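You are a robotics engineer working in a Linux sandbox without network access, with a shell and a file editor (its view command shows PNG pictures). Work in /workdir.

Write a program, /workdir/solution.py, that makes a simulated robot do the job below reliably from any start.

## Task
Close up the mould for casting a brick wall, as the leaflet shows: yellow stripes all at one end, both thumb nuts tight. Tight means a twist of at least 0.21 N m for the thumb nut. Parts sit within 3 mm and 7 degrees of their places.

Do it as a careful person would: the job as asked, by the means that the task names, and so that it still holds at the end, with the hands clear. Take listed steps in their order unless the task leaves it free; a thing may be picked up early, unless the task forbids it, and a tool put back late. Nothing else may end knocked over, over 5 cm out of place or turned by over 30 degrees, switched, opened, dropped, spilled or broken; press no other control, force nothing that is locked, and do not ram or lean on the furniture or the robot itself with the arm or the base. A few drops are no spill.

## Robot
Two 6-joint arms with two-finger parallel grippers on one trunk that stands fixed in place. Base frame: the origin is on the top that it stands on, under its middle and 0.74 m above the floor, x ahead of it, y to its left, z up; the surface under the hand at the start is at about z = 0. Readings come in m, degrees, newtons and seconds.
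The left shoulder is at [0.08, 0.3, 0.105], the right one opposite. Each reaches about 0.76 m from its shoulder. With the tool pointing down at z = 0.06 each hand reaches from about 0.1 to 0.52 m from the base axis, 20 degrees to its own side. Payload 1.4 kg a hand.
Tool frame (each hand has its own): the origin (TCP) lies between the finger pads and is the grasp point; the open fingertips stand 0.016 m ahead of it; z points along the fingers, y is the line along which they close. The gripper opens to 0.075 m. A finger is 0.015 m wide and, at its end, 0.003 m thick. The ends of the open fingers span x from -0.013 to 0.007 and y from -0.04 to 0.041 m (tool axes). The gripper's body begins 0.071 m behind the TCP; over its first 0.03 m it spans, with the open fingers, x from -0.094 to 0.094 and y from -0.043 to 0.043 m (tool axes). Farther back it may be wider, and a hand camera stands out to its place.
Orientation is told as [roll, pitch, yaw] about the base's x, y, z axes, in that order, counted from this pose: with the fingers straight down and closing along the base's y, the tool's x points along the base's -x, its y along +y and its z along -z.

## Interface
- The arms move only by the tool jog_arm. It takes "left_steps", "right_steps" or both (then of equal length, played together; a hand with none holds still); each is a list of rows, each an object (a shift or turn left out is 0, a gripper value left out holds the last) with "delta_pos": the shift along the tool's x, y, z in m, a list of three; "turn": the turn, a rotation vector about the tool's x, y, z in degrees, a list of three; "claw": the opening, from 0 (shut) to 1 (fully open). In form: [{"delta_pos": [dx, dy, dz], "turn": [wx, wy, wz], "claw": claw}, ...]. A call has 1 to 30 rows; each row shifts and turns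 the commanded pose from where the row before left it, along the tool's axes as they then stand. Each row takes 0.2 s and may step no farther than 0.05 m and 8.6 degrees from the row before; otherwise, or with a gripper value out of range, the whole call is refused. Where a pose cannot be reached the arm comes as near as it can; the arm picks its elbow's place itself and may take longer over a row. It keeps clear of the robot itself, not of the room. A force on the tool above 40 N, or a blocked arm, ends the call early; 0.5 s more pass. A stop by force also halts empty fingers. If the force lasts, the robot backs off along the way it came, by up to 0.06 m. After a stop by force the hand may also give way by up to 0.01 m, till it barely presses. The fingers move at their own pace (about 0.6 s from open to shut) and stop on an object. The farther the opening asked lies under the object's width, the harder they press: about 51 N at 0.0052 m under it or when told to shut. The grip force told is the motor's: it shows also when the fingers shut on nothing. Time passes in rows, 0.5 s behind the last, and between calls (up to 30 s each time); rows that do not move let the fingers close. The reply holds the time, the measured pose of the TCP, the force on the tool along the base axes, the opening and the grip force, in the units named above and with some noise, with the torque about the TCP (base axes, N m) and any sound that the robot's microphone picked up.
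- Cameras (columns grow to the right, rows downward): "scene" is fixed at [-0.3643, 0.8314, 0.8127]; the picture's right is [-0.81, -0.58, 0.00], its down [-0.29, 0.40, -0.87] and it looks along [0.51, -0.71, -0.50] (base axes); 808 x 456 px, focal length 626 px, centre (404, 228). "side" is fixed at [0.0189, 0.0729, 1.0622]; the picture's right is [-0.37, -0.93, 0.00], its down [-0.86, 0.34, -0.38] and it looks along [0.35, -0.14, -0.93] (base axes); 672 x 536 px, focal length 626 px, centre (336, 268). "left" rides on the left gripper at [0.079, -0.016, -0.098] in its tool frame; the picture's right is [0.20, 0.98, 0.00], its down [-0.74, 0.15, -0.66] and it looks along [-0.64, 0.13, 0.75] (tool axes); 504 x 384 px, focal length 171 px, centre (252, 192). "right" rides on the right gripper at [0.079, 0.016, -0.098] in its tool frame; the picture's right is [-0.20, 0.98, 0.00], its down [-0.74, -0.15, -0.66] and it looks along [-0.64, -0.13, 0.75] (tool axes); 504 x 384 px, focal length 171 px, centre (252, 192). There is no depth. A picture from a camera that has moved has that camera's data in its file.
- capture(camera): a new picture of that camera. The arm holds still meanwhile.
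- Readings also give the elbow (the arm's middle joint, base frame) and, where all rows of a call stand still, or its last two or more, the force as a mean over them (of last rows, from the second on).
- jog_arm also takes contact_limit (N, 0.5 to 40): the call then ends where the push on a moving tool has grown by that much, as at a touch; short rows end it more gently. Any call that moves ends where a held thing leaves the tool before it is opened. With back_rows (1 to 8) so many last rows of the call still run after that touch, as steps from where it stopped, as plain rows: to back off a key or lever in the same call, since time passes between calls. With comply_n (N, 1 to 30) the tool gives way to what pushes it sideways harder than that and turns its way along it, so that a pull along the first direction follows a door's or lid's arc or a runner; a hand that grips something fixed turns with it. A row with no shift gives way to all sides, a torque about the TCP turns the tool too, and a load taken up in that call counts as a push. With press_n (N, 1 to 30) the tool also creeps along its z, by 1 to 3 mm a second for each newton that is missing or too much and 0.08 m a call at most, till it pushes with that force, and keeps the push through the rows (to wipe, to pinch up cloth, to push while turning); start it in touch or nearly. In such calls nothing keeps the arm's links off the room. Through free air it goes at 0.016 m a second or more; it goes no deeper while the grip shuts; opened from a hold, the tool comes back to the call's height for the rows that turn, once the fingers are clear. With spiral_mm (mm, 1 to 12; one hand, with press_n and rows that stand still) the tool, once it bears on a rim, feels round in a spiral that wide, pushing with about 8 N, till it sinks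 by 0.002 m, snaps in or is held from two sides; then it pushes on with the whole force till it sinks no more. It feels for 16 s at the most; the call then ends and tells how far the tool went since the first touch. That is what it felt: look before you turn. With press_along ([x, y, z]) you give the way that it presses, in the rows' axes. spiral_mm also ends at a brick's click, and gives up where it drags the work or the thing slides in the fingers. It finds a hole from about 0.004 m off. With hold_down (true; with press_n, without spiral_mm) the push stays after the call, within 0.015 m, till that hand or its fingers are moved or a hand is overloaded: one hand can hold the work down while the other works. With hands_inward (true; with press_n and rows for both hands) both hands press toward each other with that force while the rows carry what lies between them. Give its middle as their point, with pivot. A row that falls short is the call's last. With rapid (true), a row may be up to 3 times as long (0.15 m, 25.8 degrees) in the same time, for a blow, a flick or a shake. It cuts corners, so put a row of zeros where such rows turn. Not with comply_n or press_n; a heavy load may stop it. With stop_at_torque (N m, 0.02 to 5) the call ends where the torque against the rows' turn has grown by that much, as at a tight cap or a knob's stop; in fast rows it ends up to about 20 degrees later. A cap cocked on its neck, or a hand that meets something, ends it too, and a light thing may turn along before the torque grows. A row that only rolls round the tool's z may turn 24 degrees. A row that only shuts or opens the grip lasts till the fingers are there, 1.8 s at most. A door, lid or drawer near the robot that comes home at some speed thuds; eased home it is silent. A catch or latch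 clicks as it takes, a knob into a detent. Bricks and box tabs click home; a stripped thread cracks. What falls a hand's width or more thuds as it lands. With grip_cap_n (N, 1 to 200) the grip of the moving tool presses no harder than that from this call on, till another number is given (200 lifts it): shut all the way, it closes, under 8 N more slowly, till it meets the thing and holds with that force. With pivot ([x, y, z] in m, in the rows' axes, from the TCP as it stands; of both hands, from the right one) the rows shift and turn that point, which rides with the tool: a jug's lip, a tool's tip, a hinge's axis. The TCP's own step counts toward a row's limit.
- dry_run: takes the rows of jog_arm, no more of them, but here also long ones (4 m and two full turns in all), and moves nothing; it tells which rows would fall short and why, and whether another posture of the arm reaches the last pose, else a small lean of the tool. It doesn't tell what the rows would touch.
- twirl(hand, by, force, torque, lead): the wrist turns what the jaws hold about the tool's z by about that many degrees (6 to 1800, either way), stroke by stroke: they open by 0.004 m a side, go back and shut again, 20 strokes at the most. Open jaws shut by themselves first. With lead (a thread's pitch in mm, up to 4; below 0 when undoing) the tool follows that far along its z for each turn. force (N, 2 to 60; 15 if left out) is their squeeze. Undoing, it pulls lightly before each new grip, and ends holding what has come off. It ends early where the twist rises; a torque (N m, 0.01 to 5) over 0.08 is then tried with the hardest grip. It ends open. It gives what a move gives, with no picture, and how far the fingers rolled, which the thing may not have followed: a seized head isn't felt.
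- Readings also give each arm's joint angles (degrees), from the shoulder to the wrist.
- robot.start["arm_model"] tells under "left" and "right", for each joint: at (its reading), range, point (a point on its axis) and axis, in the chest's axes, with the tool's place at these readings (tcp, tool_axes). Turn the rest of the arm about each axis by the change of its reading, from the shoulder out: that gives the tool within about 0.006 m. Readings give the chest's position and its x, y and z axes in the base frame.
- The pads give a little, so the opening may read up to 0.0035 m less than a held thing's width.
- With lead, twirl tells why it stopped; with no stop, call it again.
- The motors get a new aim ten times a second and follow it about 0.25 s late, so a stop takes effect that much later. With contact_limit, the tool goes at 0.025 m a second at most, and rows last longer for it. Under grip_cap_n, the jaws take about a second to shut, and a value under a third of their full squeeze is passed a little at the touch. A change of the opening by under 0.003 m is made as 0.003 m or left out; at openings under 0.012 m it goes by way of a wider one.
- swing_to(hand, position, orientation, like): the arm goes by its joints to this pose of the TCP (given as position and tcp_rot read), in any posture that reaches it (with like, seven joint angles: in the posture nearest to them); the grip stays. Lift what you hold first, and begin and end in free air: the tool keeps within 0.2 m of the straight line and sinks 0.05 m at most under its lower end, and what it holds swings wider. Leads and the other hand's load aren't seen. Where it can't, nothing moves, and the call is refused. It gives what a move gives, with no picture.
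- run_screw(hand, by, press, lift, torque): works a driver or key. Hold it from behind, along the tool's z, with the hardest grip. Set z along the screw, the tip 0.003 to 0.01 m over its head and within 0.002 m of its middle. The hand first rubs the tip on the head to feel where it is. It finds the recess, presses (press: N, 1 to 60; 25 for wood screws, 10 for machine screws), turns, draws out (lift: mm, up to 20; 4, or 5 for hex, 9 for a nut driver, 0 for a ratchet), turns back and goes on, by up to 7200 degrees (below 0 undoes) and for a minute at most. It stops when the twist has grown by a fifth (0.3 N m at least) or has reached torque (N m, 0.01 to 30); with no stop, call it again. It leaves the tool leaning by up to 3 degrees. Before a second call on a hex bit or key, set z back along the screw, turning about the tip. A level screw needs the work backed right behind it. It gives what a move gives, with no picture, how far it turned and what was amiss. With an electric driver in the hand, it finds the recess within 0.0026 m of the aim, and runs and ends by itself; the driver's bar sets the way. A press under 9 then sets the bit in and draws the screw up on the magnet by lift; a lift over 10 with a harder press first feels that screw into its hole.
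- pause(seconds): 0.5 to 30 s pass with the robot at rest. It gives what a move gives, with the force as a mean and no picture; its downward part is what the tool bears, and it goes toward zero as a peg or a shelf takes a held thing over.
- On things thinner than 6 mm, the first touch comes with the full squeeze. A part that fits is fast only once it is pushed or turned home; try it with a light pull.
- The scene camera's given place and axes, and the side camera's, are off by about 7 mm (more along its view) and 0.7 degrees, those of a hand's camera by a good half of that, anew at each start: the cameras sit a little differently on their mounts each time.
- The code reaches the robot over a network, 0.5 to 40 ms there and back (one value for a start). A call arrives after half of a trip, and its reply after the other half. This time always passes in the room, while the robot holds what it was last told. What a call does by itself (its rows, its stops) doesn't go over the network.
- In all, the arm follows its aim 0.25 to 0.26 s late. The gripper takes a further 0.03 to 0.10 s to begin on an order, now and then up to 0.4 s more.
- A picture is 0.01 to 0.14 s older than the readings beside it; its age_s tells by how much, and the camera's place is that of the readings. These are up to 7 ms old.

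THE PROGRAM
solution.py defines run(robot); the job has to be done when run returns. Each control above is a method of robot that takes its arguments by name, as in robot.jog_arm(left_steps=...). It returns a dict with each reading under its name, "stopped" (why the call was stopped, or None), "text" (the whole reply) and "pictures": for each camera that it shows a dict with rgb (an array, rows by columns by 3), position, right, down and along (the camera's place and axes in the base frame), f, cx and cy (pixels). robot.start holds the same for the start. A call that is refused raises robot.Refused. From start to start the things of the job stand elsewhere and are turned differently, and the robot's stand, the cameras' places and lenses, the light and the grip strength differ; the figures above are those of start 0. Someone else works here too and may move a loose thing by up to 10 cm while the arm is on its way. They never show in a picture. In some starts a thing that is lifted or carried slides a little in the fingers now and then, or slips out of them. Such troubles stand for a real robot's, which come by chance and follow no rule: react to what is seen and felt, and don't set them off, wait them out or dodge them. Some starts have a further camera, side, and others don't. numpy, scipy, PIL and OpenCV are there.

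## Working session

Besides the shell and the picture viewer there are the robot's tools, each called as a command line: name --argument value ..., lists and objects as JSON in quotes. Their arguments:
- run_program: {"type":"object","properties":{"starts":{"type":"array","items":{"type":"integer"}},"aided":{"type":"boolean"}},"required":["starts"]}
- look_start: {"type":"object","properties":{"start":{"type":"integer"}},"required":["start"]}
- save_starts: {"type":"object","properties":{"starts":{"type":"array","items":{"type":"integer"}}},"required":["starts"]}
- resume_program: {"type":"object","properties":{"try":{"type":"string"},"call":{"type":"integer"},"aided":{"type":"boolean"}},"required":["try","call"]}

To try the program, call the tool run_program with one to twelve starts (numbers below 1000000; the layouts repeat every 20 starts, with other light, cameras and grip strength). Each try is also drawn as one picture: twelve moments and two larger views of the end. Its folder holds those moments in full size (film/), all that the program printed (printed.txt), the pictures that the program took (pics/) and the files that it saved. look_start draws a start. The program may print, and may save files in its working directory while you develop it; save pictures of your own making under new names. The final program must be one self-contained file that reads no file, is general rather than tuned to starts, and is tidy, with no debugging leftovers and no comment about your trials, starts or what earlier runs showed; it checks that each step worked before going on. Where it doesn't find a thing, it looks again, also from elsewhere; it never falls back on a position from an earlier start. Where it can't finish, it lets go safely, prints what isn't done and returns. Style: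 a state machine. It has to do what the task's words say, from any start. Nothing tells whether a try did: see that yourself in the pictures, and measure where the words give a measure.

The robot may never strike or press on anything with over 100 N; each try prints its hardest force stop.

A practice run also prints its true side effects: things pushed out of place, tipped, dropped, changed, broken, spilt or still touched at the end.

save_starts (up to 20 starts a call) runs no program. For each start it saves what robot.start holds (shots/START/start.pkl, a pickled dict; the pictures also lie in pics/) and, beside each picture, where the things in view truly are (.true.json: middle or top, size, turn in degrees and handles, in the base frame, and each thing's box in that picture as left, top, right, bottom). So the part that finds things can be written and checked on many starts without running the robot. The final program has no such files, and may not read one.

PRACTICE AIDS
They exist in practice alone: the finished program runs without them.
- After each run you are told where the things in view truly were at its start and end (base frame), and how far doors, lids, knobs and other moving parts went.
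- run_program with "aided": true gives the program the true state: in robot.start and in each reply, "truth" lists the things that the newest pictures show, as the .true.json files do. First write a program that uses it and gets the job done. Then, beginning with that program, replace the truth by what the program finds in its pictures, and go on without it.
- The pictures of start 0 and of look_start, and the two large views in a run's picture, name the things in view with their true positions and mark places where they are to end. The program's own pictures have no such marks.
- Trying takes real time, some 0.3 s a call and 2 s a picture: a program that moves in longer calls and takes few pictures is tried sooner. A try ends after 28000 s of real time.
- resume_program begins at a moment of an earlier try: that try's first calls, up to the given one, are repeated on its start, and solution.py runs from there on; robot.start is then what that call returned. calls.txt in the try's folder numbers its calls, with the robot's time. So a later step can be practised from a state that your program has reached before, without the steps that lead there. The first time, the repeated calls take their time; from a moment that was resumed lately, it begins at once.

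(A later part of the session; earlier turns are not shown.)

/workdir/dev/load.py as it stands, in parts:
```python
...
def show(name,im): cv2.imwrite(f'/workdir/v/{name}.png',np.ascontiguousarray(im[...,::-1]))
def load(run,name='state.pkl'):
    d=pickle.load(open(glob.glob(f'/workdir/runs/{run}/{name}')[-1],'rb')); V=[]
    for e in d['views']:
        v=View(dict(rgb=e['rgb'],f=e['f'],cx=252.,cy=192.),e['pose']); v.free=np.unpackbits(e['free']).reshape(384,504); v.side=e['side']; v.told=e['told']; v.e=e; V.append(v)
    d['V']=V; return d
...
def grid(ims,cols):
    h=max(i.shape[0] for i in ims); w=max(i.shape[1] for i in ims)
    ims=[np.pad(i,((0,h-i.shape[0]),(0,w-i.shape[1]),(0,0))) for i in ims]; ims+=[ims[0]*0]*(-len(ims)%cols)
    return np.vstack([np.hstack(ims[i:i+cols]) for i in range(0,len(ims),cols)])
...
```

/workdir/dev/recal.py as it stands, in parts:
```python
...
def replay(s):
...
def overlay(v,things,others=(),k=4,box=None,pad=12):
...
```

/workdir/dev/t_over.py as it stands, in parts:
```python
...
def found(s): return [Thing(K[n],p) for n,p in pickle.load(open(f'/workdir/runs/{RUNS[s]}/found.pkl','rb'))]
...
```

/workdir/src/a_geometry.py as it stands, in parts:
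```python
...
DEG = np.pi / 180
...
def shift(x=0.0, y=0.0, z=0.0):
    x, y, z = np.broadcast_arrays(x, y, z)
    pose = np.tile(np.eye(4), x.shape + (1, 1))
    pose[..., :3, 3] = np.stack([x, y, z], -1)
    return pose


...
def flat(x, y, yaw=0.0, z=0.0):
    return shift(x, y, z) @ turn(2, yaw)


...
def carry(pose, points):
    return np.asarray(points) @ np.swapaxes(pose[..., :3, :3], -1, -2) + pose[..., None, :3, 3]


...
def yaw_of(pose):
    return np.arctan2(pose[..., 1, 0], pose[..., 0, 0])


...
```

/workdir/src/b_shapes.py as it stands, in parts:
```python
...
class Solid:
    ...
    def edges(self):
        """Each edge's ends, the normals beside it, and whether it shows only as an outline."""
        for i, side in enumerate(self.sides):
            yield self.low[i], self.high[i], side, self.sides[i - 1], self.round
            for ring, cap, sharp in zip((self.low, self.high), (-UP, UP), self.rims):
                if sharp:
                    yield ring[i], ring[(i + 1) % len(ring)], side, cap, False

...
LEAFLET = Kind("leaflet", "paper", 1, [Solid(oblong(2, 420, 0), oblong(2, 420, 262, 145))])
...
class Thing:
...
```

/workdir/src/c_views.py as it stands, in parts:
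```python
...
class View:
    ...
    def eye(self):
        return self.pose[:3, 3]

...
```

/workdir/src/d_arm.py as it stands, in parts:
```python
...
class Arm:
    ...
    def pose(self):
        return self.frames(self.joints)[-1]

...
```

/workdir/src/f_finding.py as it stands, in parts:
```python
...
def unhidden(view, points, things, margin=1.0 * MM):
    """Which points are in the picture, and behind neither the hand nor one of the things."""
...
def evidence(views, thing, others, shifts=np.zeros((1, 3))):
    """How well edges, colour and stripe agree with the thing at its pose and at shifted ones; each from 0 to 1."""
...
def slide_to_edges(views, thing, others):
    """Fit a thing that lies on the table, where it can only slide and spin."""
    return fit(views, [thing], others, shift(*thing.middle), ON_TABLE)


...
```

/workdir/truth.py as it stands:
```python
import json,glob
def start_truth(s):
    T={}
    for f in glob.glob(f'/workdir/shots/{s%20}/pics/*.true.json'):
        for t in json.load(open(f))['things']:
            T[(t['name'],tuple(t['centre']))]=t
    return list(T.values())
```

```bash
cd /workdir; cat src/g_grasps.py src/h_workplace.py; cat dev/wrap.py dev/x_survey.py dev/load.py
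```

```text
from f_finding import *


# ---------------------------------------------------------------------------
# Choosing how to hold a part, so that it can be both taken and put down.
# ---------------------------------------------------------------------------

TIP_CORNERS = np.array([[x, 0, FINGERTIP] for x in FINGER[0, 1:3]])
TIP_COUNT = int((FINGER_BEADS[:, 2] > -0.015).sum())
TIP_FLOOR = 1.5 * MM
TAKING_GAP, LEAVING_GAP, BACK_OFF = 7 * MM, 3.5 * MM, 0.03


@dataclass
class Grasp:
    """The tool's pose in the part's frame, and the part's width between the fingers."""
    pose: np.ndarray
    width: float
    cost: float

    def opening(self, gap):
        return min(self.width + 2 * gap, FULL_OPENING)


def grasps_of(kind):
    large = kind.radius > 0.05
    covered = min(kind.size[2] - kind.grip, 0.014)
    azimuths = {np.pi: (0, np.pi / 2), 2 * np.pi: (0, np.pi)}.get(kind.period, (0,))
    leans = np.arange(-37.5, 38, 7.5) if large else np.arange(-82.5, 83, 7.5)
    grasps = []
    for azimuth, lean, along in itertools.product(azimuths, leans * DEG, (0, -0.02, 0.02, -0.04, 0.04)[:5 if large else 1]):
        pose = flat(along, 0, azimuth, kind.grip + covered / 2) @ turn(1, lean) @ POINT_DOWN
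        pose = pose @ shift(MM, 0, covered / 2 - FINGERTIP)
        pose[2, 3] += max(kind.grip - 3 * MM * (kind.grip > 0.01) - carry(pose, TIP_CORNERS)[:, 2].min(), 0)
        grasps.append(Grasp(pose, np.ptp(kind.corners @ pose[:3, 1]), (lean / 0.5) ** 2 + (along / 0.03) ** 2))
    return grasps


def alike(kind, pose):
    """The poses in which the thing looks just as it does in this one."""
    return pose @ turn(2, np.arange(0, 2 * np.pi - 1e-6, kind.period or 10 * DEG))


def above_table(tools):
    low = carry(tools, TIP_CORNERS)[..., 2].min(-1)
    return shift(z=np.maximum(TIP_FLOOR - low, 0)) @ tools


def backed_off(tools, distance=BACK_OFF):
    return shift(*np.moveaxis(unit(UP - tools[..., :3, 2]) * distance, -1, 0)) @ tools


def stance_costs(arm, stops, opening, obstacles):
    """How awkward it is for the hand to pass through each column of tool poses; inf where it cannot."""
    joints = arm.joints_at(stops)
    room = arm.room(joints).min(0)
    costs = np.full(len(room), np.inf)
    able = (room > 2.5 * DEG) & (np.abs(stops[0, :, 2, 1]) < 0.45)
    if able.any():
        joints = joints[:, able]
        balls = arm.beads(joints, opening)
        tips = np.r_[:TIP_COUNT, len(FINGER_BEADS):len(FINGER_BEADS) + TIP_COUNT]
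        at_tips = clearance(balls[..., tips, :] + [0, 0, 4 * MM, 0], obstacles, 6 * MM).min(0)
        elsewhere = arm_clearance(arm, joints, np.delete(balls, tips, -2), obstacles, 0.025).min(0)
        cost = (3 * (1 - at_tips / (6 * MM)) ** 2 + 4 * (1 - elsewhere / 0.025) ** 4
                + np.maximum(1 - room[able] / (15 * DEG), 0) ** 2 + 0.2 * (joints[0, :, 5] / 2) ** 2)
        costs[able] = np.where((at_tips > 1.5 * MM) & (elsewhere > 3 * MM), cost, np.inf)
    return costs


def best_stances(arm, grasps, poses, obstacles, gap, rise=None):
    """For each grasp the least cost of holding a part at one of the poses, and the tool's pose for it.

    With a rise the hand also has to come straight down from that height.
    """
    tools = above_table(poses[:, None] @ np.array([grasp.pose for grasp in grasps]))
    costs = np.full(tools.shape[:2], np.inf)
    level = np.abs(tools[..., 2, 1]) < 0.08
    widths = np.round([grasp.opening(gap) for grasp in grasps], 4)
    for opening in np.unique(widths):
        chosen = level & (widths == opening)
        stops = [backed_off(tools[chosen], distance) for distance in (0, BACK_OFF / 2, BACK_OFF)]
        if rise:
            stops += [shift(z=height) @ tools[chosen] for height in (rise / 2, rise)]
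        costs[chosen] = stance_costs(arm, np.array(stops), opening, obstacles)
    best = costs.argmin(0), np.arange(len(grasps))
    return costs[best], tools[best]
from g_grasps import *


# ---------------------------------------------------------------------------
# The workplace: both arms, what is known to lie where, and looking round.
# ---------------------------------------------------------------------------

# Close to the shoulder, where nothing stands in the way: heading, lean, roll and side lean in degrees.
FIRST_LOOKS = ((0, 25, 0, 0), (-8, 30, 35, 0), (10, 15, -25, 10), (25, 30, -45, 0), (35, 20, 10, -10), (15, 38, 0, 0))


def table_spots(gap):
    x, y = (spaced(low, high, gap) for low, high in WORK_SPAN.T)
    return np.stack(np.broadcast_arrays(x[:, None], y, 0), -1)


class Workplace:
    def __init__(self, robot):
        self.left, self.right = self.arms = Arm(robot, "left"), Arm(robot, "right")
        self.random = np.random.default_rng(0)
        self.things = []
        self.views = []
        self.unknown = [ANY_PART, ANY_LEAFLET]

    def other(self, arm):
        return self.left if arm is self.right else self.right

    def obstacles(self, arm, ignore=()):
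        other = self.other(arm)
        doubt = 0.005 if other.calibrated else 0.03
        balls = other.beads(other.joints, other.width)[2 * len(FINGER_BEADS):]
        tip = other.pose[:3, 3]
        found = [column(x, y, z - r - doubt, z + r + doubt, r + doubt) for x, y, z, r in [*balls[::2], [*tip, 0.05]]]
        found += [obstacle for thing in self.things if thing not in ignore for obstacle in obstacles_of(thing)]
        return ROOM + self.unknown + robot_stand(self.right.stand) + found

    def travel(self, arm, goal):
        """Move the arm to these joint angles by a free way; False if there is none."""
        way = free_way(arm, goal, self.obstacles(arm), self.random)
        if way is not None:
            arm.follow(way)
        return way is not None

    def look(self, arm):
        view = arm.look()
        self.views.append(view)
        return view

    def near_shoulder(self, arm, heading, out, height, *angles):
        spot = arm.shoulder * [1, 1, 0] + [out * np.cos(heading), out * np.sin(heading), height]
        return arm.joints_at(hand_poses(arm, spot, *angles))

    def rest_joints(self, arm):
        return self.near_shoulder(arm, (15 if arm is self.left else 0) * DEG, 0.17, 0.17)

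    def find_mat(self):
        """Draw both hands in, then find where the robot stands by the mat."""
        arm = self.right
        for each in self.arms:
            each.follow([each.joints, self.rest_joints(each)])
            each.set_fingers(0.015)
        for heading, *angles in np.array(FIRST_LOOKS) * DEG:
            arm.follow([arm.joints, self.near_shoulder(arm, heading, 0.26, 0.17, *angles)])
            self.look(arm)
            if arm.sightings:
                arm.calibrate()
        if len(arm.sightings) < 3:
            raise Trouble("the work mat was not found")
        self.settle(arm)
        self.left.stand = arm.stand

    def settle(self, arm):
        """Calibrate the arm and bring its pictures into line with the grid and the border of the mat."""
        arm.calibrate()
        views = [view for view in self.views if view.arm is arm]
        for view in views:
            view.pose = arm.camera_at(view.told, arm.errors)
        arm.stand = shift(*arm.errors[:2]) @ shift(*mat_offset(views)) @ arm.stand
        arm.errors[:2] = 0
        arm.sightings = []
        for view in views:
            arm.place(view)
        arm.calibrate()

    def survey(self, arm, count):
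        """Look over the table from the postures that show most of what has been seen least."""
        spots = table_spots(0.025).reshape(-1, 3)
        seen = np.zeros(len(spots))
        for view in self.views:
            seen += view.shows(view.project(spots)[0]) * (view.focal * MM / norm(spots - view.eye)) ** 2 / 2
        postures = high_poses(arm, 5000, self.random)
        room = clearance(arm.beads(postures, arm.width), self.obstacles(arm))
        postures, room = postures[room > 0.018], room[room > 0.018]
        shown = np.minimum(sharpness(arm, postures, spots, arm.width), 0.8) ** 2
        on_mat = ((spots[:, :2] > MAT_SPAN[0]) & (spots[:, :2] < MAT_SPAN[1])).all(1)
        for number in range(count):
            gain = (1 - np.exp(-2 * shown)) @ (np.exp(-2 * seen) + on_mat * (0.03 if number > 4 else 0.3))
            gain = gain / (1 + 0.25 * norm((postures - arm.joints) * JOINT_COST))
            gain *= room > (0.018 if len(arm.sightings) > 3 else 0.035)
            for best in np.argsort(-gain)[:5]:
                if gain[best] > 0 and self.travel(arm, postures[best]):
                    self.look(arm)
                    seen += shown[best]
                    room[norm(postures - postures[best]) < 30 * DEG] = 0
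                    break
            if arm.sightings:
                arm.calibrate()
        if len(arm.sightings) >= 5:
            arm.calibrated = True
            self.settle(arm)
import pickle, time, traceback
class Spy:
    def __init__(s, robot):
        s.robot=robot; s.start=robot.start; s.Refused=robot.Refused; s.truths=[]; s.n=0; s.t=0; s.last=None
        if 'truth' in robot.start: s.truths.append((0,robot.start['truth']))
    def __getattr__(s,name):
        f=getattr(s.robot,name)
        def call(**k):
            r=f(**k); s.n+=1; s.t=r.get('time_s',s.t)
            if r.get('truth') and name=='capture': s.truths.append((s.n,r['truth'])); s.last=r['truth']
            if r.get('stopped'): print('   [stop]',s.n,name,r['stopped'])
            if name!='capture':
                for w in ('sound','Sound'):
                    if w in r and r[w]: print('   [sound]',s.n,r[w])
            return r
        return call
def dump(w,spy,name='state.pkl',views=None):
    pickle.dump(dict(views=[dict(rgb=v.rgb,f=v.focal,pose=v.pose,free=np.packbits(v.free),side=v.arm.side,told=v.told,**getattr(v,'note',{})) for v in (views or w.views)],
        arms={a.side:dict(stand=a.stand,errors=a.errors,sightings=a.sightings,mount=a.told_mount) for a in w.arms},truths=spy.truths,
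        things=[(t.kind.name,t.pose) for t in w.things]),open(name,'wb'))
np.set_printoptions(suppress=True,linewidth=200,precision=2)
def run(robot):
    robot=Spy(robot); w=Workplace(robot); t0=time.time()
    try:
        w.find_mat()
        w.survey(w.right,16); w.travel(w.right,w.rest_joints(w.right))
        w.survey(w.left,11); w.travel(w.left,w.rest_joints(w.left))
        print([(len(a.sightings),a.stand[:2,3]*1000) for a in w.arms],robot.t,round(time.time()-t0))
    except Exception: print(traceback.format_exc())
    dump(w,robot)
import pickle,numpy as np,sys,glob,cv2,time,importlib,os
sys.path.insert(0,'/workdir/src'); sys.path.insert(0,'/workdir')
last=sorted(glob.glob('/workdir/src/[a-z]_*.py'))[-1]
exec(f"from {os.path.basename(last)[:-3]} import *")
np.set_printoptions(suppress=True,linewidth=200,precision=2)
def show(name,im): cv2.imwrite(f'/workdir/v/{name}.png',np.ascontiguousarray(im[...,::-1]))
def load(run,name='state.pkl'):
    d=pickle.load(open(glob.glob(f'/workdir/runs/{run}/{name}')[-1],'rb')); V=[]
    for e in d['views']:
        v=View(dict(rgb=e['rgb'],f=e['f'],cx=252.,cy=192.),e['pose']); v.free=np.unpackbits(e['free']).reshape(384,504); v.side=e['side']; v.told=e['told']; v.e=e; V.append(v)
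    d['V']=V; return d
OFF={2:(0,-.3),3:(-.05,-.25),5:(0,-.2),6:(0,-.1),7:(-.05,0),9:(0,-.05),13:(-.1,-.1),15:(-.05,-.1),16:(-.1,0),19:(0,-.2)}
def origin(s): return np.r_[np.array(OFF.get(s%20,(0,0)))+[.235,.185],0]
def mosaic(V,res=.0012,span=((-.3,-.68),(.42,.12)),z=0):
    (x0,y0),(x1,y1)=span
    X=np.stack(np.broadcast_arrays(np.arange(x1,x0,-res)[:,None],np.arange(y1,y0,-res),z),-1); acc=np.zeros(X.shape); W=np.zeros(X.shape[:2]); N=W*0
    for v in V:
        uv,d=v.project(X); r=norm(X-v.eye); s=v.shows(uv)*v.focal*MM/r*np.sqrt(v.eye[2]/r); w=s**10
        acc+=sample(v.rgb,uv)*w[...,None]; W+=w; N+=s>.4
    return (acc/np.maximum(W,1e-30)[...,None]).astype(np.uint8),N
def grid(ims,cols):
    h=max(i.shape[0] for i in ims); w=max(i.shape[1] for i in ims)
    ims=[np.pad(i,((0,h-i.shape[0]),(0,w-i.shape[1]),(0,0))) for i in ims]; ims+=[ims[0]*0]*(-len(ims)%cols)
    return np.vstack([np.hstack(ims[i:i+cols]) for i in range(0,len(ims),cols)])
RUNS={int(r.split('start')[1]):r.split('/')[-1] for r in sorted(glob.glob('/workdir/runs/009_*')+glob.glob('/workdir/runs/010_*'))}
def truth_of(d,s,last=False):
    T={}
    for n,L in d['truths']:
        for t in (L['things'] if isinstance(L,dict) else L):
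            k=[k for k in T if k[0]==t['name'] and norm(np.array(k[1])-t['centre'])<.012]
            T[k[0] if k else (t['name'],tuple(t['centre']))]=t
    return [dict(t,at=np.array(t['centre'])-origin(s)) for t in T.values()]
class Fake:
    def __init__(s,n): s.start=pickle.load(open(f'/workdir/shots/{n%20}/start.pkl','rb'))
def arms_of(d,s):
    A={}
    for h in('left','right'):
        a=Arm(Fake(s),h); e=d['arms'][h]; a.stand,a.errors,a.sightings,a.told_mount,a.calibrated=e['stand'],e['errors'],e['sightings'],e['mount'],True; A[h]=a
    return A
NAMES={'mould clamp base':BASE,'lower mould half':LOWER,'upper mould half':UPPER,'plywood clamp plate':PLATE,'window core':WINDOW,'door core':DOOR,'round vent core':VENT,'pressure collar':COLLAR,'thumb nut':NUT,'air riser':RISER,'pouring cup':CUP}
def true_things(d,s):
    out=[]
    for t in truth_of(d,s):
        if t['name'] in NAMES:
            k=NAMES[t['name']]; th=Thing(k,flat(*t['at'][:2],np.radians(t['yaw']),k.rest)); th.tilt=t['tilt']; out.append(th)
    return out
```

```bash
cd /workdir; cat dev/recal.py dev/t_find.py dev/t_plan.py dev/mock.py dev/t_over.py; ls runs | head -50; ls start0/pics; cat shots/0/*side*.true.json 2>/dev/null | head -c 3000; ls shots/0 shots/0/*
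```

```text
from load import *
def replay(s):
    d=load(RUNS[s]); A=arms_of(d,s); f=f'/workdir/runs/{RUNS[s]}/recal.pkl'
    for v in d['V']:
        a=A[v.side]; v.arm=a; v.free[:]=0; v.free[3:-3,3:-3]=1; v.add_hand(a.mount,.015,3)
    if not os.path.exists(f):
        for a in A.values():
            for k in range(2):
                a.sightings=[]
                for v in d['V']:
                    if v.arm is a: a.place(v)
                a.calibrate()
            c=np.median([v.mat_colour for v in d['V'] if v.arm is a and v.mat_colour is not None],0)
            for v in d['V']:
                if v.arm is a and v.mat_colour is None: v.mat_colour=c
        pickle.dump(([(v.pose,v.mat_colour) for v in d['V']],{h:a.errors for h,a in A.items()}),open(f,'wb'))
    P,E=pickle.load(open(f,'rb'))
    for v,(p,c) in zip(d['V'],P): v.pose,v.mat_colour=p,c
    for h in E: A[h].errors=E[h]
    d['A']=A; return d
def overlay(v,things,others=(),k=4,box=None,pad=12):
    P=[v.project(seen_edges(v,t,[*things,*others])[0])[0] for t in things]; Q=np.vstack(P)
    if box is None:
        c=v.project(carry(things[0].pose,things[0].kind.corners))[0]; box=np.r_[c.min(0)-pad,c.max(0)+pad]
    x0,y0,x1,y1=np.clip(box,0,[500,380,504,384]).astype(int)
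    if k<0: k=-k/max(x1-x0,y1-y0,1)
    im=cv2.resize(v.rgb[y0:y1,x0:x1],None,fx=k,fy=k,interpolation=cv2.INTER_CUBIC)
    for q in (Q-[x0,y0]+.5)*k-.5:
        if 0<=q[0]<im.shape[1]-1 and 0<=q[1]<im.shape[0]-1: im[int(round(q[1])),int(round(q[0]))]=(0,255,255)
    return im
from recal import *
from multiprocessing import Pool
def one(s):
    d=replay(s); V=d['V']; T=true_things(d,s); known=[]; out=[]; t0=time.time(); res=[]
    for kind in (LOWER,UPPER,PLATE,RACK,BASE,CUP,DOOR,VENT,NUT,RISER,COLLAR,WINDOW):
        R=find(V,kind,known,kind.count); o=''
        for i,(t,m,sc) in enumerate(R[:kind.count+1]):
            c=[u for u in T if u.kind is kind]; e=min([norm((u.middle-t.middle)[:2]) for u in c]+[9])*1000
            o+=f"{'|' if i==kind.count else ''}{m:.2f}"+('' if (e<2)==(i<kind.count) or kind is RACK else f'!{e:.0f}')+('L' if tilt_of(t.pose)>.1 and i<kind.count else '')+' '
        known+=[r[0] for r in R[:kind.count]]; out.append(kind.name[:2].upper()+' '+o)
    pickle.dump([(t.kind.name,t.pose) for t in known],open(f'/workdir/runs/{RUNS[s]}/found.pkl','wb'))
    return f"{s} {time.time()-t0:.0f}s "+''.join(out)
if __name__=='__main__':
    cv2.setNumThreads(1)
    for r in Pool(2).imap(one,[int(a) for a in sys.argv[1:]] or sorted(RUNS)): print(r,flush=True)
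from t_over import *
SEATS=[(LOWER,(0,0,10),12),(WINDOW,(-36,4,19),12),(VENT,(43,6,19),12),(WINDOW,(20,4,19),12),(DOOR,(-8,-3,19),12),(UPPER,(0,0,28),22),(PLATE,(0,0,44),42),(COLLAR,(96,0,54),32),(COLLAR,(-96,0,54),32),(NUT,(96,0,64),22),(NUT,(-96,0,64),22),(RISER,(60,14,46),14),(RISER,(60,-14,46),14),(CUP,(-58,0,46),14)]
def one(s):
    d=replay(s); w=Workplace(Fake(s)); w.left,w.right=w.arms=d['A']['left'],d['A']['right']
    T=[t for t in true_things(d,s)]; F=found(s)
    for t in T:
        if t.tilt: t.pose=[f for f in F if f.kind is CUP][0].pose
    w.things=T+[f for f in F if f.kind is RACK]+[Thing(LEAFLET,shift(.295,-.3))]; w.unknown=[]
    for a in w.arms:
        P=tool_pose(a.side,a.told_joints(w.rest_joints(a))); a.reply=dict(a.reply); a.reply[a.side+'_position']=P[:3,3]; a.reply[a.side+'_tcp_rot']=Rotation.from_matrix((P@POINT_DOWN)[:3,:3]).as_euler('xyz',degrees=True)
    w.right.stand=shift(*-origin(s))@w.right.stand*0+w.right.stand
    base=[t for t in T if t.kind is BASE][0]; done=[]; out=[]; t0=time.time()
    for kind,at,rise in SEATS:
        c=[t for t in T if t.kind is kind and t not in done]
        if not c: out.append('missing'); continue
        t=c[0]; G=grasps_of(kind); seat=base.pose@shift(*np.array(at)*MM); o=''; src=[];dst=[]
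        for a in w.arms:
            ob=[x for x in w.obstacles(a,[t])]
            src.append(best_stances(a,G,alike(kind,t.pose),ob,TAKING_GAP)[0]); dst.append(best_stances(a,G,alike(kind,seat),ob,LEAVING_GAP,rise*MM)[0])
        gc=np.array([g.cost for g in G]); tot=np.array(src)+dst+gc
        if np.isfinite(tot.min()): o='LR'[tot.min(1).argmin()]+'%.1f'%tot.min()
        else: o='*%.1f/%.1f*'%((src+gc).min(),(dst+gc).min())
        out.append(kind.name[:2]+':'+o); t.pose=seat; done.append(t)
    return f'{s} {time.time()-t0:.0f}s '+' '.join(out)
if __name__=='__main__':
    from multiprocessing import Pool
    for r in Pool(2).imap(one,[int(a) for a in sys.argv[1:]] or sorted(RUNS)): print(r,flush=True)
import pickle,numpy as np,sys
sys.path.insert(0,'/workdir')
import solution as S
from solution import *
class Mock:
    class Refused(Exception): pass
    def __init__(s,n):
        s.start=pickle.load(open(f'/workdir/shots/{n%20}/start.pkl','rb')); s.r=dict(s.start); s.t=0
        s.T={h:read_pose(s.start,h) for h in('left','right')}; s.M={h:inverse(s.T[h])@camera_pose(s.start['pictures'][h]) for h in s.T}
    def jog_arm(s,**k):
        for h in s.T:
            for r in k.get(h+'_steps',[]):
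                assert norm(np.array(r['delta_pos']))<=.05 and (norm(np.array(r['turn']))<=8.6 or norm(np.array(r['turn'][:2]))<1e-3),r
                s.T[h]=s.T[h]@motion(np.r_[r['delta_pos'],np.radians(r['turn'])]); s.r[h+'_grip_width']=r['claw']*.075; s.t+=.2
            s.r[h+'_position']=s.T[h][:3,3]; s.r[h+'_tcp_rot']=Rotation.from_matrix((s.T[h]@POINT_DOWN)[:3,:3]).as_euler('xyz',degrees=True)
        s.t+=.5; s.r['time_s']=s.t; return dict(s.r)
    def capture(s,camera):
        C=s.T[camera]@s.M[camera]; p=dict(s.start['pictures'][camera]); p.update(rgb=p['rgb']*0,position=C[:3,3],right=C[:3,0],down=C[:3,1],along=C[:3,2])
        return dict(pictures={camera:p},stopped=None)
if __name__=='__main__':
    import time
    for n,o in((0,(0,0)),(2,(0,-.3)),(13,(-.1,-.1))):
        r=Mock(n); w=Workplace(r); w.move_stand([-.235-o[0],-.185-o[1],0])
        for a in w.arms: a.follow([a.joints,w.rest_joints(a)]); a.set_fingers(.015); a.sightings=[0]*4; a.calibrate=lambda:0
        for a in w.arms[::-1]:
            t=time.time(); k=len(w.views); w.survey(a,13); print(n,a.side,time.time()-t,r.t,w.travel(a,w.rest_joints(a)))
            if n==0:
                for v in w.views[k:]: print(v.eye,np.degrees(v.told).round())
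from recal import *
K={k.name:k for k in (*KINDS,RACK,LEAFLET)}
def found(s): return [Thing(K[n],p) for n,p in pickle.load(open(f'/workdir/runs/{RUNS[s]}/found.pkl','rb'))]
if __name__=='__main__':
  rows=[]
  for kind in (CUP,RISER,NUT,WINDOW,RACK):
    c=[]
    for s in (101,104,107,110,112,114,116):
        V=replay(s)['V']; T=found(s)
        for t in T:
            if t.kind is kind:
                for v in V:
                    r=norm(v.eye-t.middle); cs=(v.eye-t.middle)[2]/r
                    if unhidden(v,carry(t.pose,kind.corners),[u for u in T if u is not t]).all(): c.append((r+cs*.35*(kind is not WINDOW),overlay(v,[t],T,-200,pad=5)))
    rows+=[im for _,im in sorted(c,key=lambda a:a[0])[:8]]
  show('a',grid(rows,8))
002_start1
003_start0
004_start0
005_start3
006_start25
006_start45
006_start5
007_start5
008_start100
008_start103
009_start100
009_start102
009_start113
010_start101
010_start103
010_start104
010_start107
010_start108
010_start109
010_start110
010_start112
010_start114
010_start116
010_start118
010_start119
000_left.json
000_left.png
000_right.json
000_right.png
000_scene.json
000_scene.png
000_side.json
000_side.png
shots/0/start.pkl

shots/0:
pics
start.pkl

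shots/0/pics:
000_left.json
000_left.png
000_left.true.json
000_right.json
000_right.png
000_right.true.json
000_scene.json
000_scene.png
000_scene.true.json
000_side.json
000_side.png
000_side.true.json
```

View /workdir/start0/pics/000_side.png

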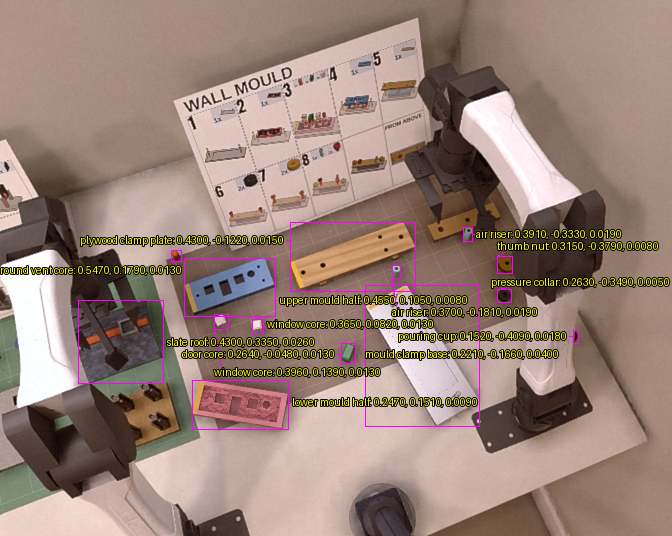

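View /workdir/start0/pics/000_scene.png

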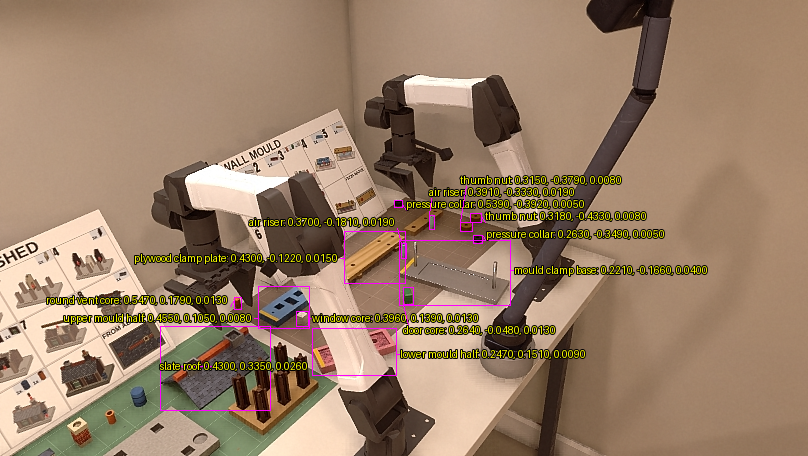

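```bash
cd /workdir; python3 - <<'E'
import json
d=json.load(open('shots/0/pics/000_side.true.json'))
L=d['things'] if isinstance(d,dict) else d
print({k:v for k,v in d.items() if k!='things'} if isinstance(d,dict) else '')
for t in L: print(t)
E
ls v; ls runs/010_start101; cat runs/010_start101/calls.txt | tail -5; cat dev/layouts.py | head -30
```

```text
{'time_s': 0.0}
{'name': 'mould clamp base', 'centre': [0.221, -0.166, 0.04], 'size': [0.236, 0.084, 0.08], 'yaw': -172.0, 'tilt': 0, 'foot_top_z': [0.0, 0.08], 'box': [365, 285, 479, 426]}
{'name': 'lower mould half', 'centre': [0.247, 0.151, 0.009], 'size': [0.15, 0.056, 0.018], 'yaw': -120.0, 'tilt': 0, 'foot_top_z': [0.0, 0.018], 'box': [192, 380, 288, 429]}
{'name': 'window core', 'centre': [0.396, 0.139, 0.013], 'size': [0.016, 0.016, 0.025], 'yaw': -176.0, 'tilt': 0, 'foot_top_z': [0.0, 0.025], 'box': [214, 314, 228, 329]}
{'name': 'door core', 'centre': [0.264, -0.048, 0.013], 'size': [0.016, 0.028, 0.025], 'yaw': -133.0, 'tilt': 0, 'foot_top_z': [0.0, 0.025], 'box': [341, 343, 355, 363]}
{'name': 'window core', 'centre': [0.365, 0.082, 0.013], 'size': [0.016, 0.016, 0.025], 'yaw': -101.0, 'tilt': 0, 'foot_top_z': [0.0, 0.025], 'box': [252, 319, 263, 333]}
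{'name': 'round vent core', 'centre': [0.547, 0.179, 0.013], 'size': [0.013, 0.013, 0.025], 'yaw': 13.0, 'tilt': 0, 'foot_top_z': [0.0, 0.025], 'box': [171, 250, 181, 261]}
{'name': 'upper mould half', 'centre': [0.455, 0.105, 0.008], 'size': [0.15, 0.056, 0.016], 'yaw': -90.0, 'tilt': 0, 'foot_top_z': [0.0, 0.016], 'box': [184, 258, 275, 316]}
{'name': 'plywood clamp plate', 'centre': [0.43, -0.122, 0.015], 'size': [0.224, 0.054, 0.01], 'yaw': -89.0, 'tilt': 0, 'foot_top_z': [0.01, 0.02], 'box': [290, 222, 415, 291]}
{'name': 'pressure collar', 'centre': [0.263, -0.349, 0.005], 'size': [0.022, 0.022, 0.01], 'yaw': -142.0, 'tilt': 0, 'foot_top_z': [0.0, 0.01], 'box': [497, 289, 511, 302]}
{'name': 'pressure collar', 'centre': [0.539, -0.392, 0.005], 'size': [0.022, 0.022, 0.01], 'yaw': 144.0, 'tilt': 0, 'foot_top_z': [0.0, 0.01]}
{'name': 'pouring cup', 'centre': [0.152, -0.409, 0.018], 'size': [0.028, 0.028, 0.036], 'yaw': -14.0, 'tilt': 0, 'foot_top_z': [0.0, 0.036], 'box': [573, 330, 578, 343]}
{'name': 'air riser', 'centre': [0.37, -0.181, 0.019], 'size': [0.012, 0.012, 0.038], 'yaw': 123.0, 'tilt': 0, 'foot_top_z': [0.0, 0.038], 'box': [392, 265, 400, 278]}
{'name': 'air riser', 'centre': [0.391, -0.333, 0.019], 'size': [0.012, 0.012, 0.038], 'yaw': 36.0, 'tilt': 0, 'foot_top_z': [0.0, 0.038], 'box': [463, 227, 472, 241]}
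{'name': 'thumb nut', 'centre': [0.315, -0.379, 0.008], 'size': [0.03, 0.03, 0.015], 'yaw': -31.0, 'tilt': 0, 'foot_top_z': [0.0, 0.015], 'box': [497, 256, 512, 273]}
{'name': 'thumb nut', 'centre': [0.318, -0.433, 0.008], 'size': [0.03, 0.03, 0.015], 'yaw': -73.0, 'tilt': 0, 'foot_top_z': [0.0, 0.015]}
{'name': 'slate roof', 'centre': [0.43, 0.335, 0.026], 'size': [0.164, 0.112, 0.052], 'yaw': -90.0, 'tilt': 0, 'foot_top_z': [0.0, 0.052], 'box': [78, 300, 163, 383]}
a.png
b.png
lay.png
lay0.png
lay1.png
rights.png
side0.png
side12.png
side18.png
side6.png
t_006_start25.png
t_006_start45.png
t_006_start5.png
calls.txt
film
film.png
found.pkl
pics
printed.txt
recal.pkl
solution.py
state.pkl
68 107.5 s jog_arm
69 107.5 s capture
70 110.2 s jog_arm
71 110.2 s capture
72 114.2 s jog_arm
import sys; sys.path.insert(0,'/workdir')
from truth import *
import numpy as np, cv2
col={'mould clamp base':(160,160,160),'lower mould half':(150,130,240),'upper mould half':(230,150,80),'plywood clamp plate':(90,190,230),'window core':(255,255,255),'door core':(60,200,60),'round vent core':(30,110,255),'pressure collar':(0,0,0),'thumb nut':(0,170,220),'air riser':(220,220,60),'pouring cup':(30,30,230)}
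ims=[]
for s in range(20):
    T=start_truth(s); im=np.full((330,400,3),110,np.uint8)
    pl=[t for t in T if t['name']=='plywood clamp plate'][0]
    roof=[t for t in T if t['name']=='slate roof']
    ox,oy=(np.array(roof[0]['centre'][:2])-[.43,.335]) if roof else (np.array(pl['centre'][:2])-[.43,-.125])
    px=lambda x,y:(int((0.30+oy-y)*500),int((0.6+ox-x)*500))
    cv2.rectangle(im,px(.55+ox,.2+oy),px(.22+ox,-.44+oy),(90,100,130),-1)
    cv2.line(im,px(.6+ox,-.48+oy),px(-.1,-.48+oy),(0,0,0),2)
    cv2.circle(im,px(0,0),25,(60,60,60),-1)
    for y in(.3,-.3):
        cv2.rectangle(im,px(.095,y+.1),px(.025,y-.1),(50,50,50),-1); cv2.circle(im,px(.06,y),235,(200,200,200),1)
    for t in T:
        if t['name'] not in col: continue
        a=np.radians(t['yaw']); R=np.array([[np.cos(a),-np.sin(a)],[np.sin(a),np.cos(a)]]); sx,sy=np.array(t['size'][:2])/2
        P=np.array([[sx,sy],[sx,-sy],[-sx,-sy],[-sx,sy]])@R.T+t['centre'][:2]
        cv2.fillPoly(im,[np.array([px(*p) for p in P])],col[t['name']])
        if sx>.05: cv2.line(im,px(*P[2]),px(*P[3]),(0,255,255),2)
    cv2.putText(im,f'{s} ({ox:.2f},{oy:.2f})',(3,14),0,.5,(255,255,255),1); ims.append(im)
for k in (0,1):
    cv2.imwrite(f'/workdir/v/lay{k}.png',np.vstack([np.hstack((ims[k*12:k*12+12]+[ims[0]*0]*4)[i:i+4]) for i in range(0,12-4*k,4)]))
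```

View /workdir/v/lay0.png

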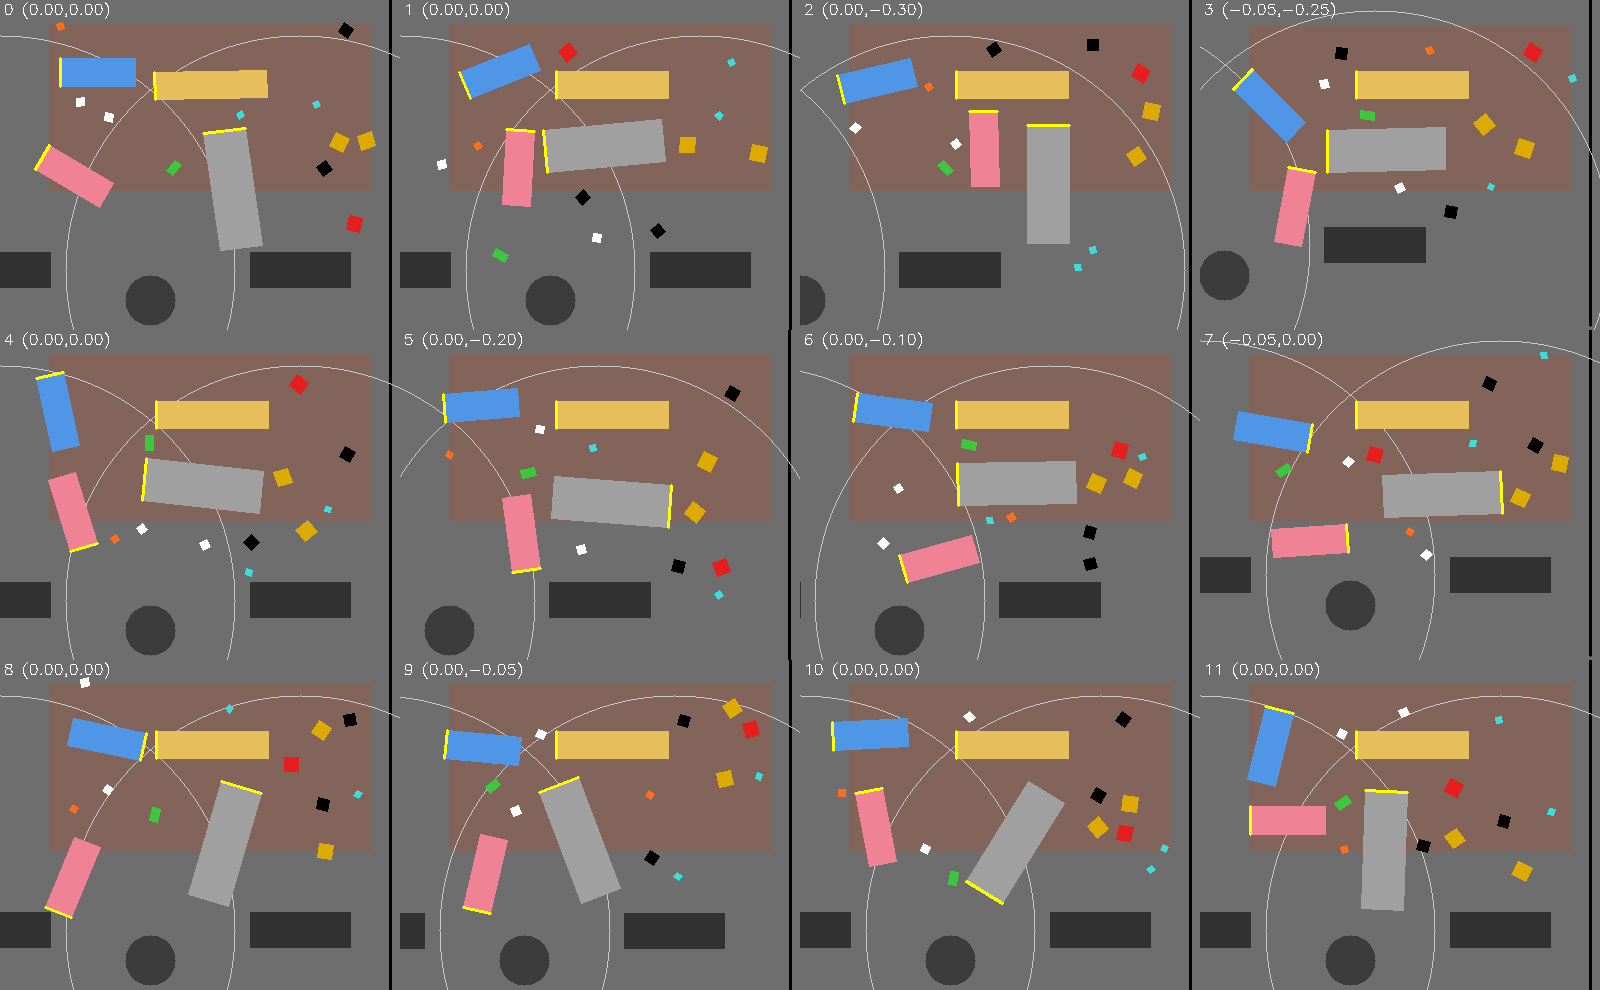

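View /workdir/v/lay1.png

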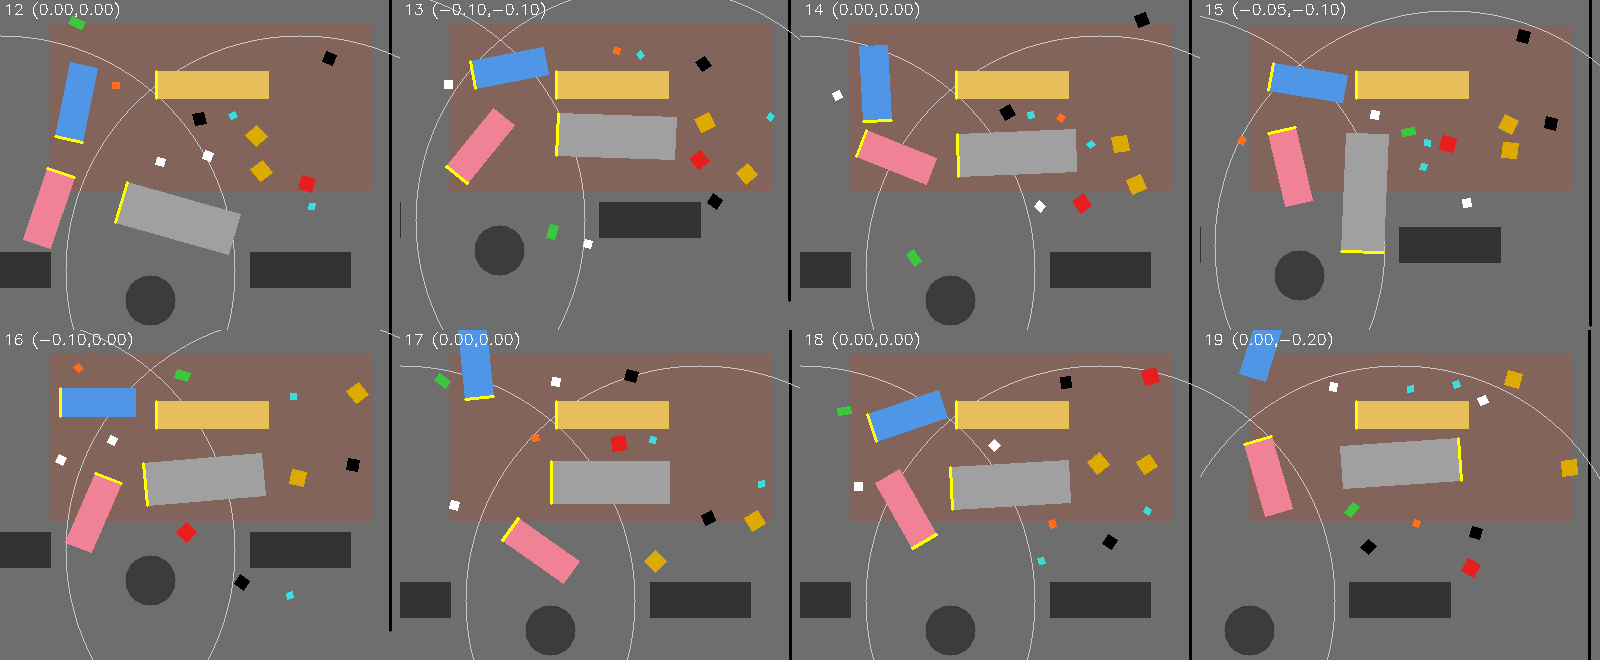

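```bash
cd /workdir; cat runs/010_start101/calls.txt | head -8; ls runs/010_start101/pics | head; cat runs/010_start101/pics/$(ls runs/010_start101/pics | grep json | head -1) | head -c 700; cat > dev/t_leaf.py <<'E'
from t_over import *
def one(s):
    d=replay(s); V=d['V']; T=found(s); t0=time.time()
    close=[v for v in V if unhidden(v,np.array([[.295,-.1,0],[.295,-.3,0],[.295,-.5,0]]),[]).sum()>=1]
    close=sorted(close,key=lambda v:abs(v.eye[0]-.15))[:12]
    xs=np.array(list(itertools.product(np.arange(-.03,.031,.002),np.arange(-.05,.051,.003),[0])))
    res=[]
    for yaw in np.arange(-5,5.1,1)*DEG:
        P=flat(.295,-.29,yaw); m=evidence(close,Thing(LEAFLET,P),T,xs)[0]; res.append((m.max(),shift(*xs[m.argmax()])@P))
    m,P=max(res,key=lambda r:r[0]); t=Thing(LEAFLET,P); f,dd=slide_to_edges(close,t,T)
    v=sorted(close,key=lambda v:-unhidden(v,carry(t.pose,LEAFLET.edges[:,:3]),[]).sum())[0]
    print(s,len(close),round(m,2),round(f,2),t.pose[:2,3]*1000,round(yaw_of(t.pose)/DEG,1),round(time.time()-t0))
    return overlay(v,[t],T,1,box=(0,0,504,384))
show('a',grid([one(s) for s in (100,101,102,103,107,113)],3))
E
export OMP_NUM_THREADS=1 OPENBLAS_NUM_THREADS=1; cd dev; python3 t_leaf.py
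```

```text
1 2.0 s jog_arm
2 3.5 s jog_arm
3 5.5 s jog_arm
4 7.4 s jog_arm
5 9.2 s jog_arm
6 9.2 s capture
7 11.5 s jog_arm
8 11.6 s capture
000_left.json
000_left.png
000_right.json
000_right.png
000_scene.json
000_scene.png
000_side.json
000_side.png
007_right.json
007_right.png
{"position": [0.3185, 0.2821, 0.2239], "right": [-0.2066, 0.9784, -0.0051], "down": [0.7359, 0.1588, 0.6581], "along": [0.6447, 0.1323, -0.7529], "f": 170.6, "cx": 252.0, "cy": 192.0, "age_s": 0.03}100 12 0.56 0.78 [ 300.65 -314.76] 2.4 1
101 12 0.56 0.72 [ 313.01 -305.4 ] -0.4 2
102 12 0.6 0.82 [ 311.82 -319.56] -0.5 1
103 12 0.68 0.76 [ 312.09 -304.52] -0.2 2
107 12 0.56 0.69 [ 308.95 -312.68] 0.4 1
113 12 0.6 0.74 [ 301.21 -320.7 ] -0.9 2/workdir/src/f_finding.py:37: RuntimeWarning: Mean of empty slice.
  if norm(thing.middle - points.mean(0)) < thing.kind.radius + 0.2]
numpy/_core/_methods.py:136: RuntimeWarning: invalid value encountered in divide
  ret = um.true_divide(
```

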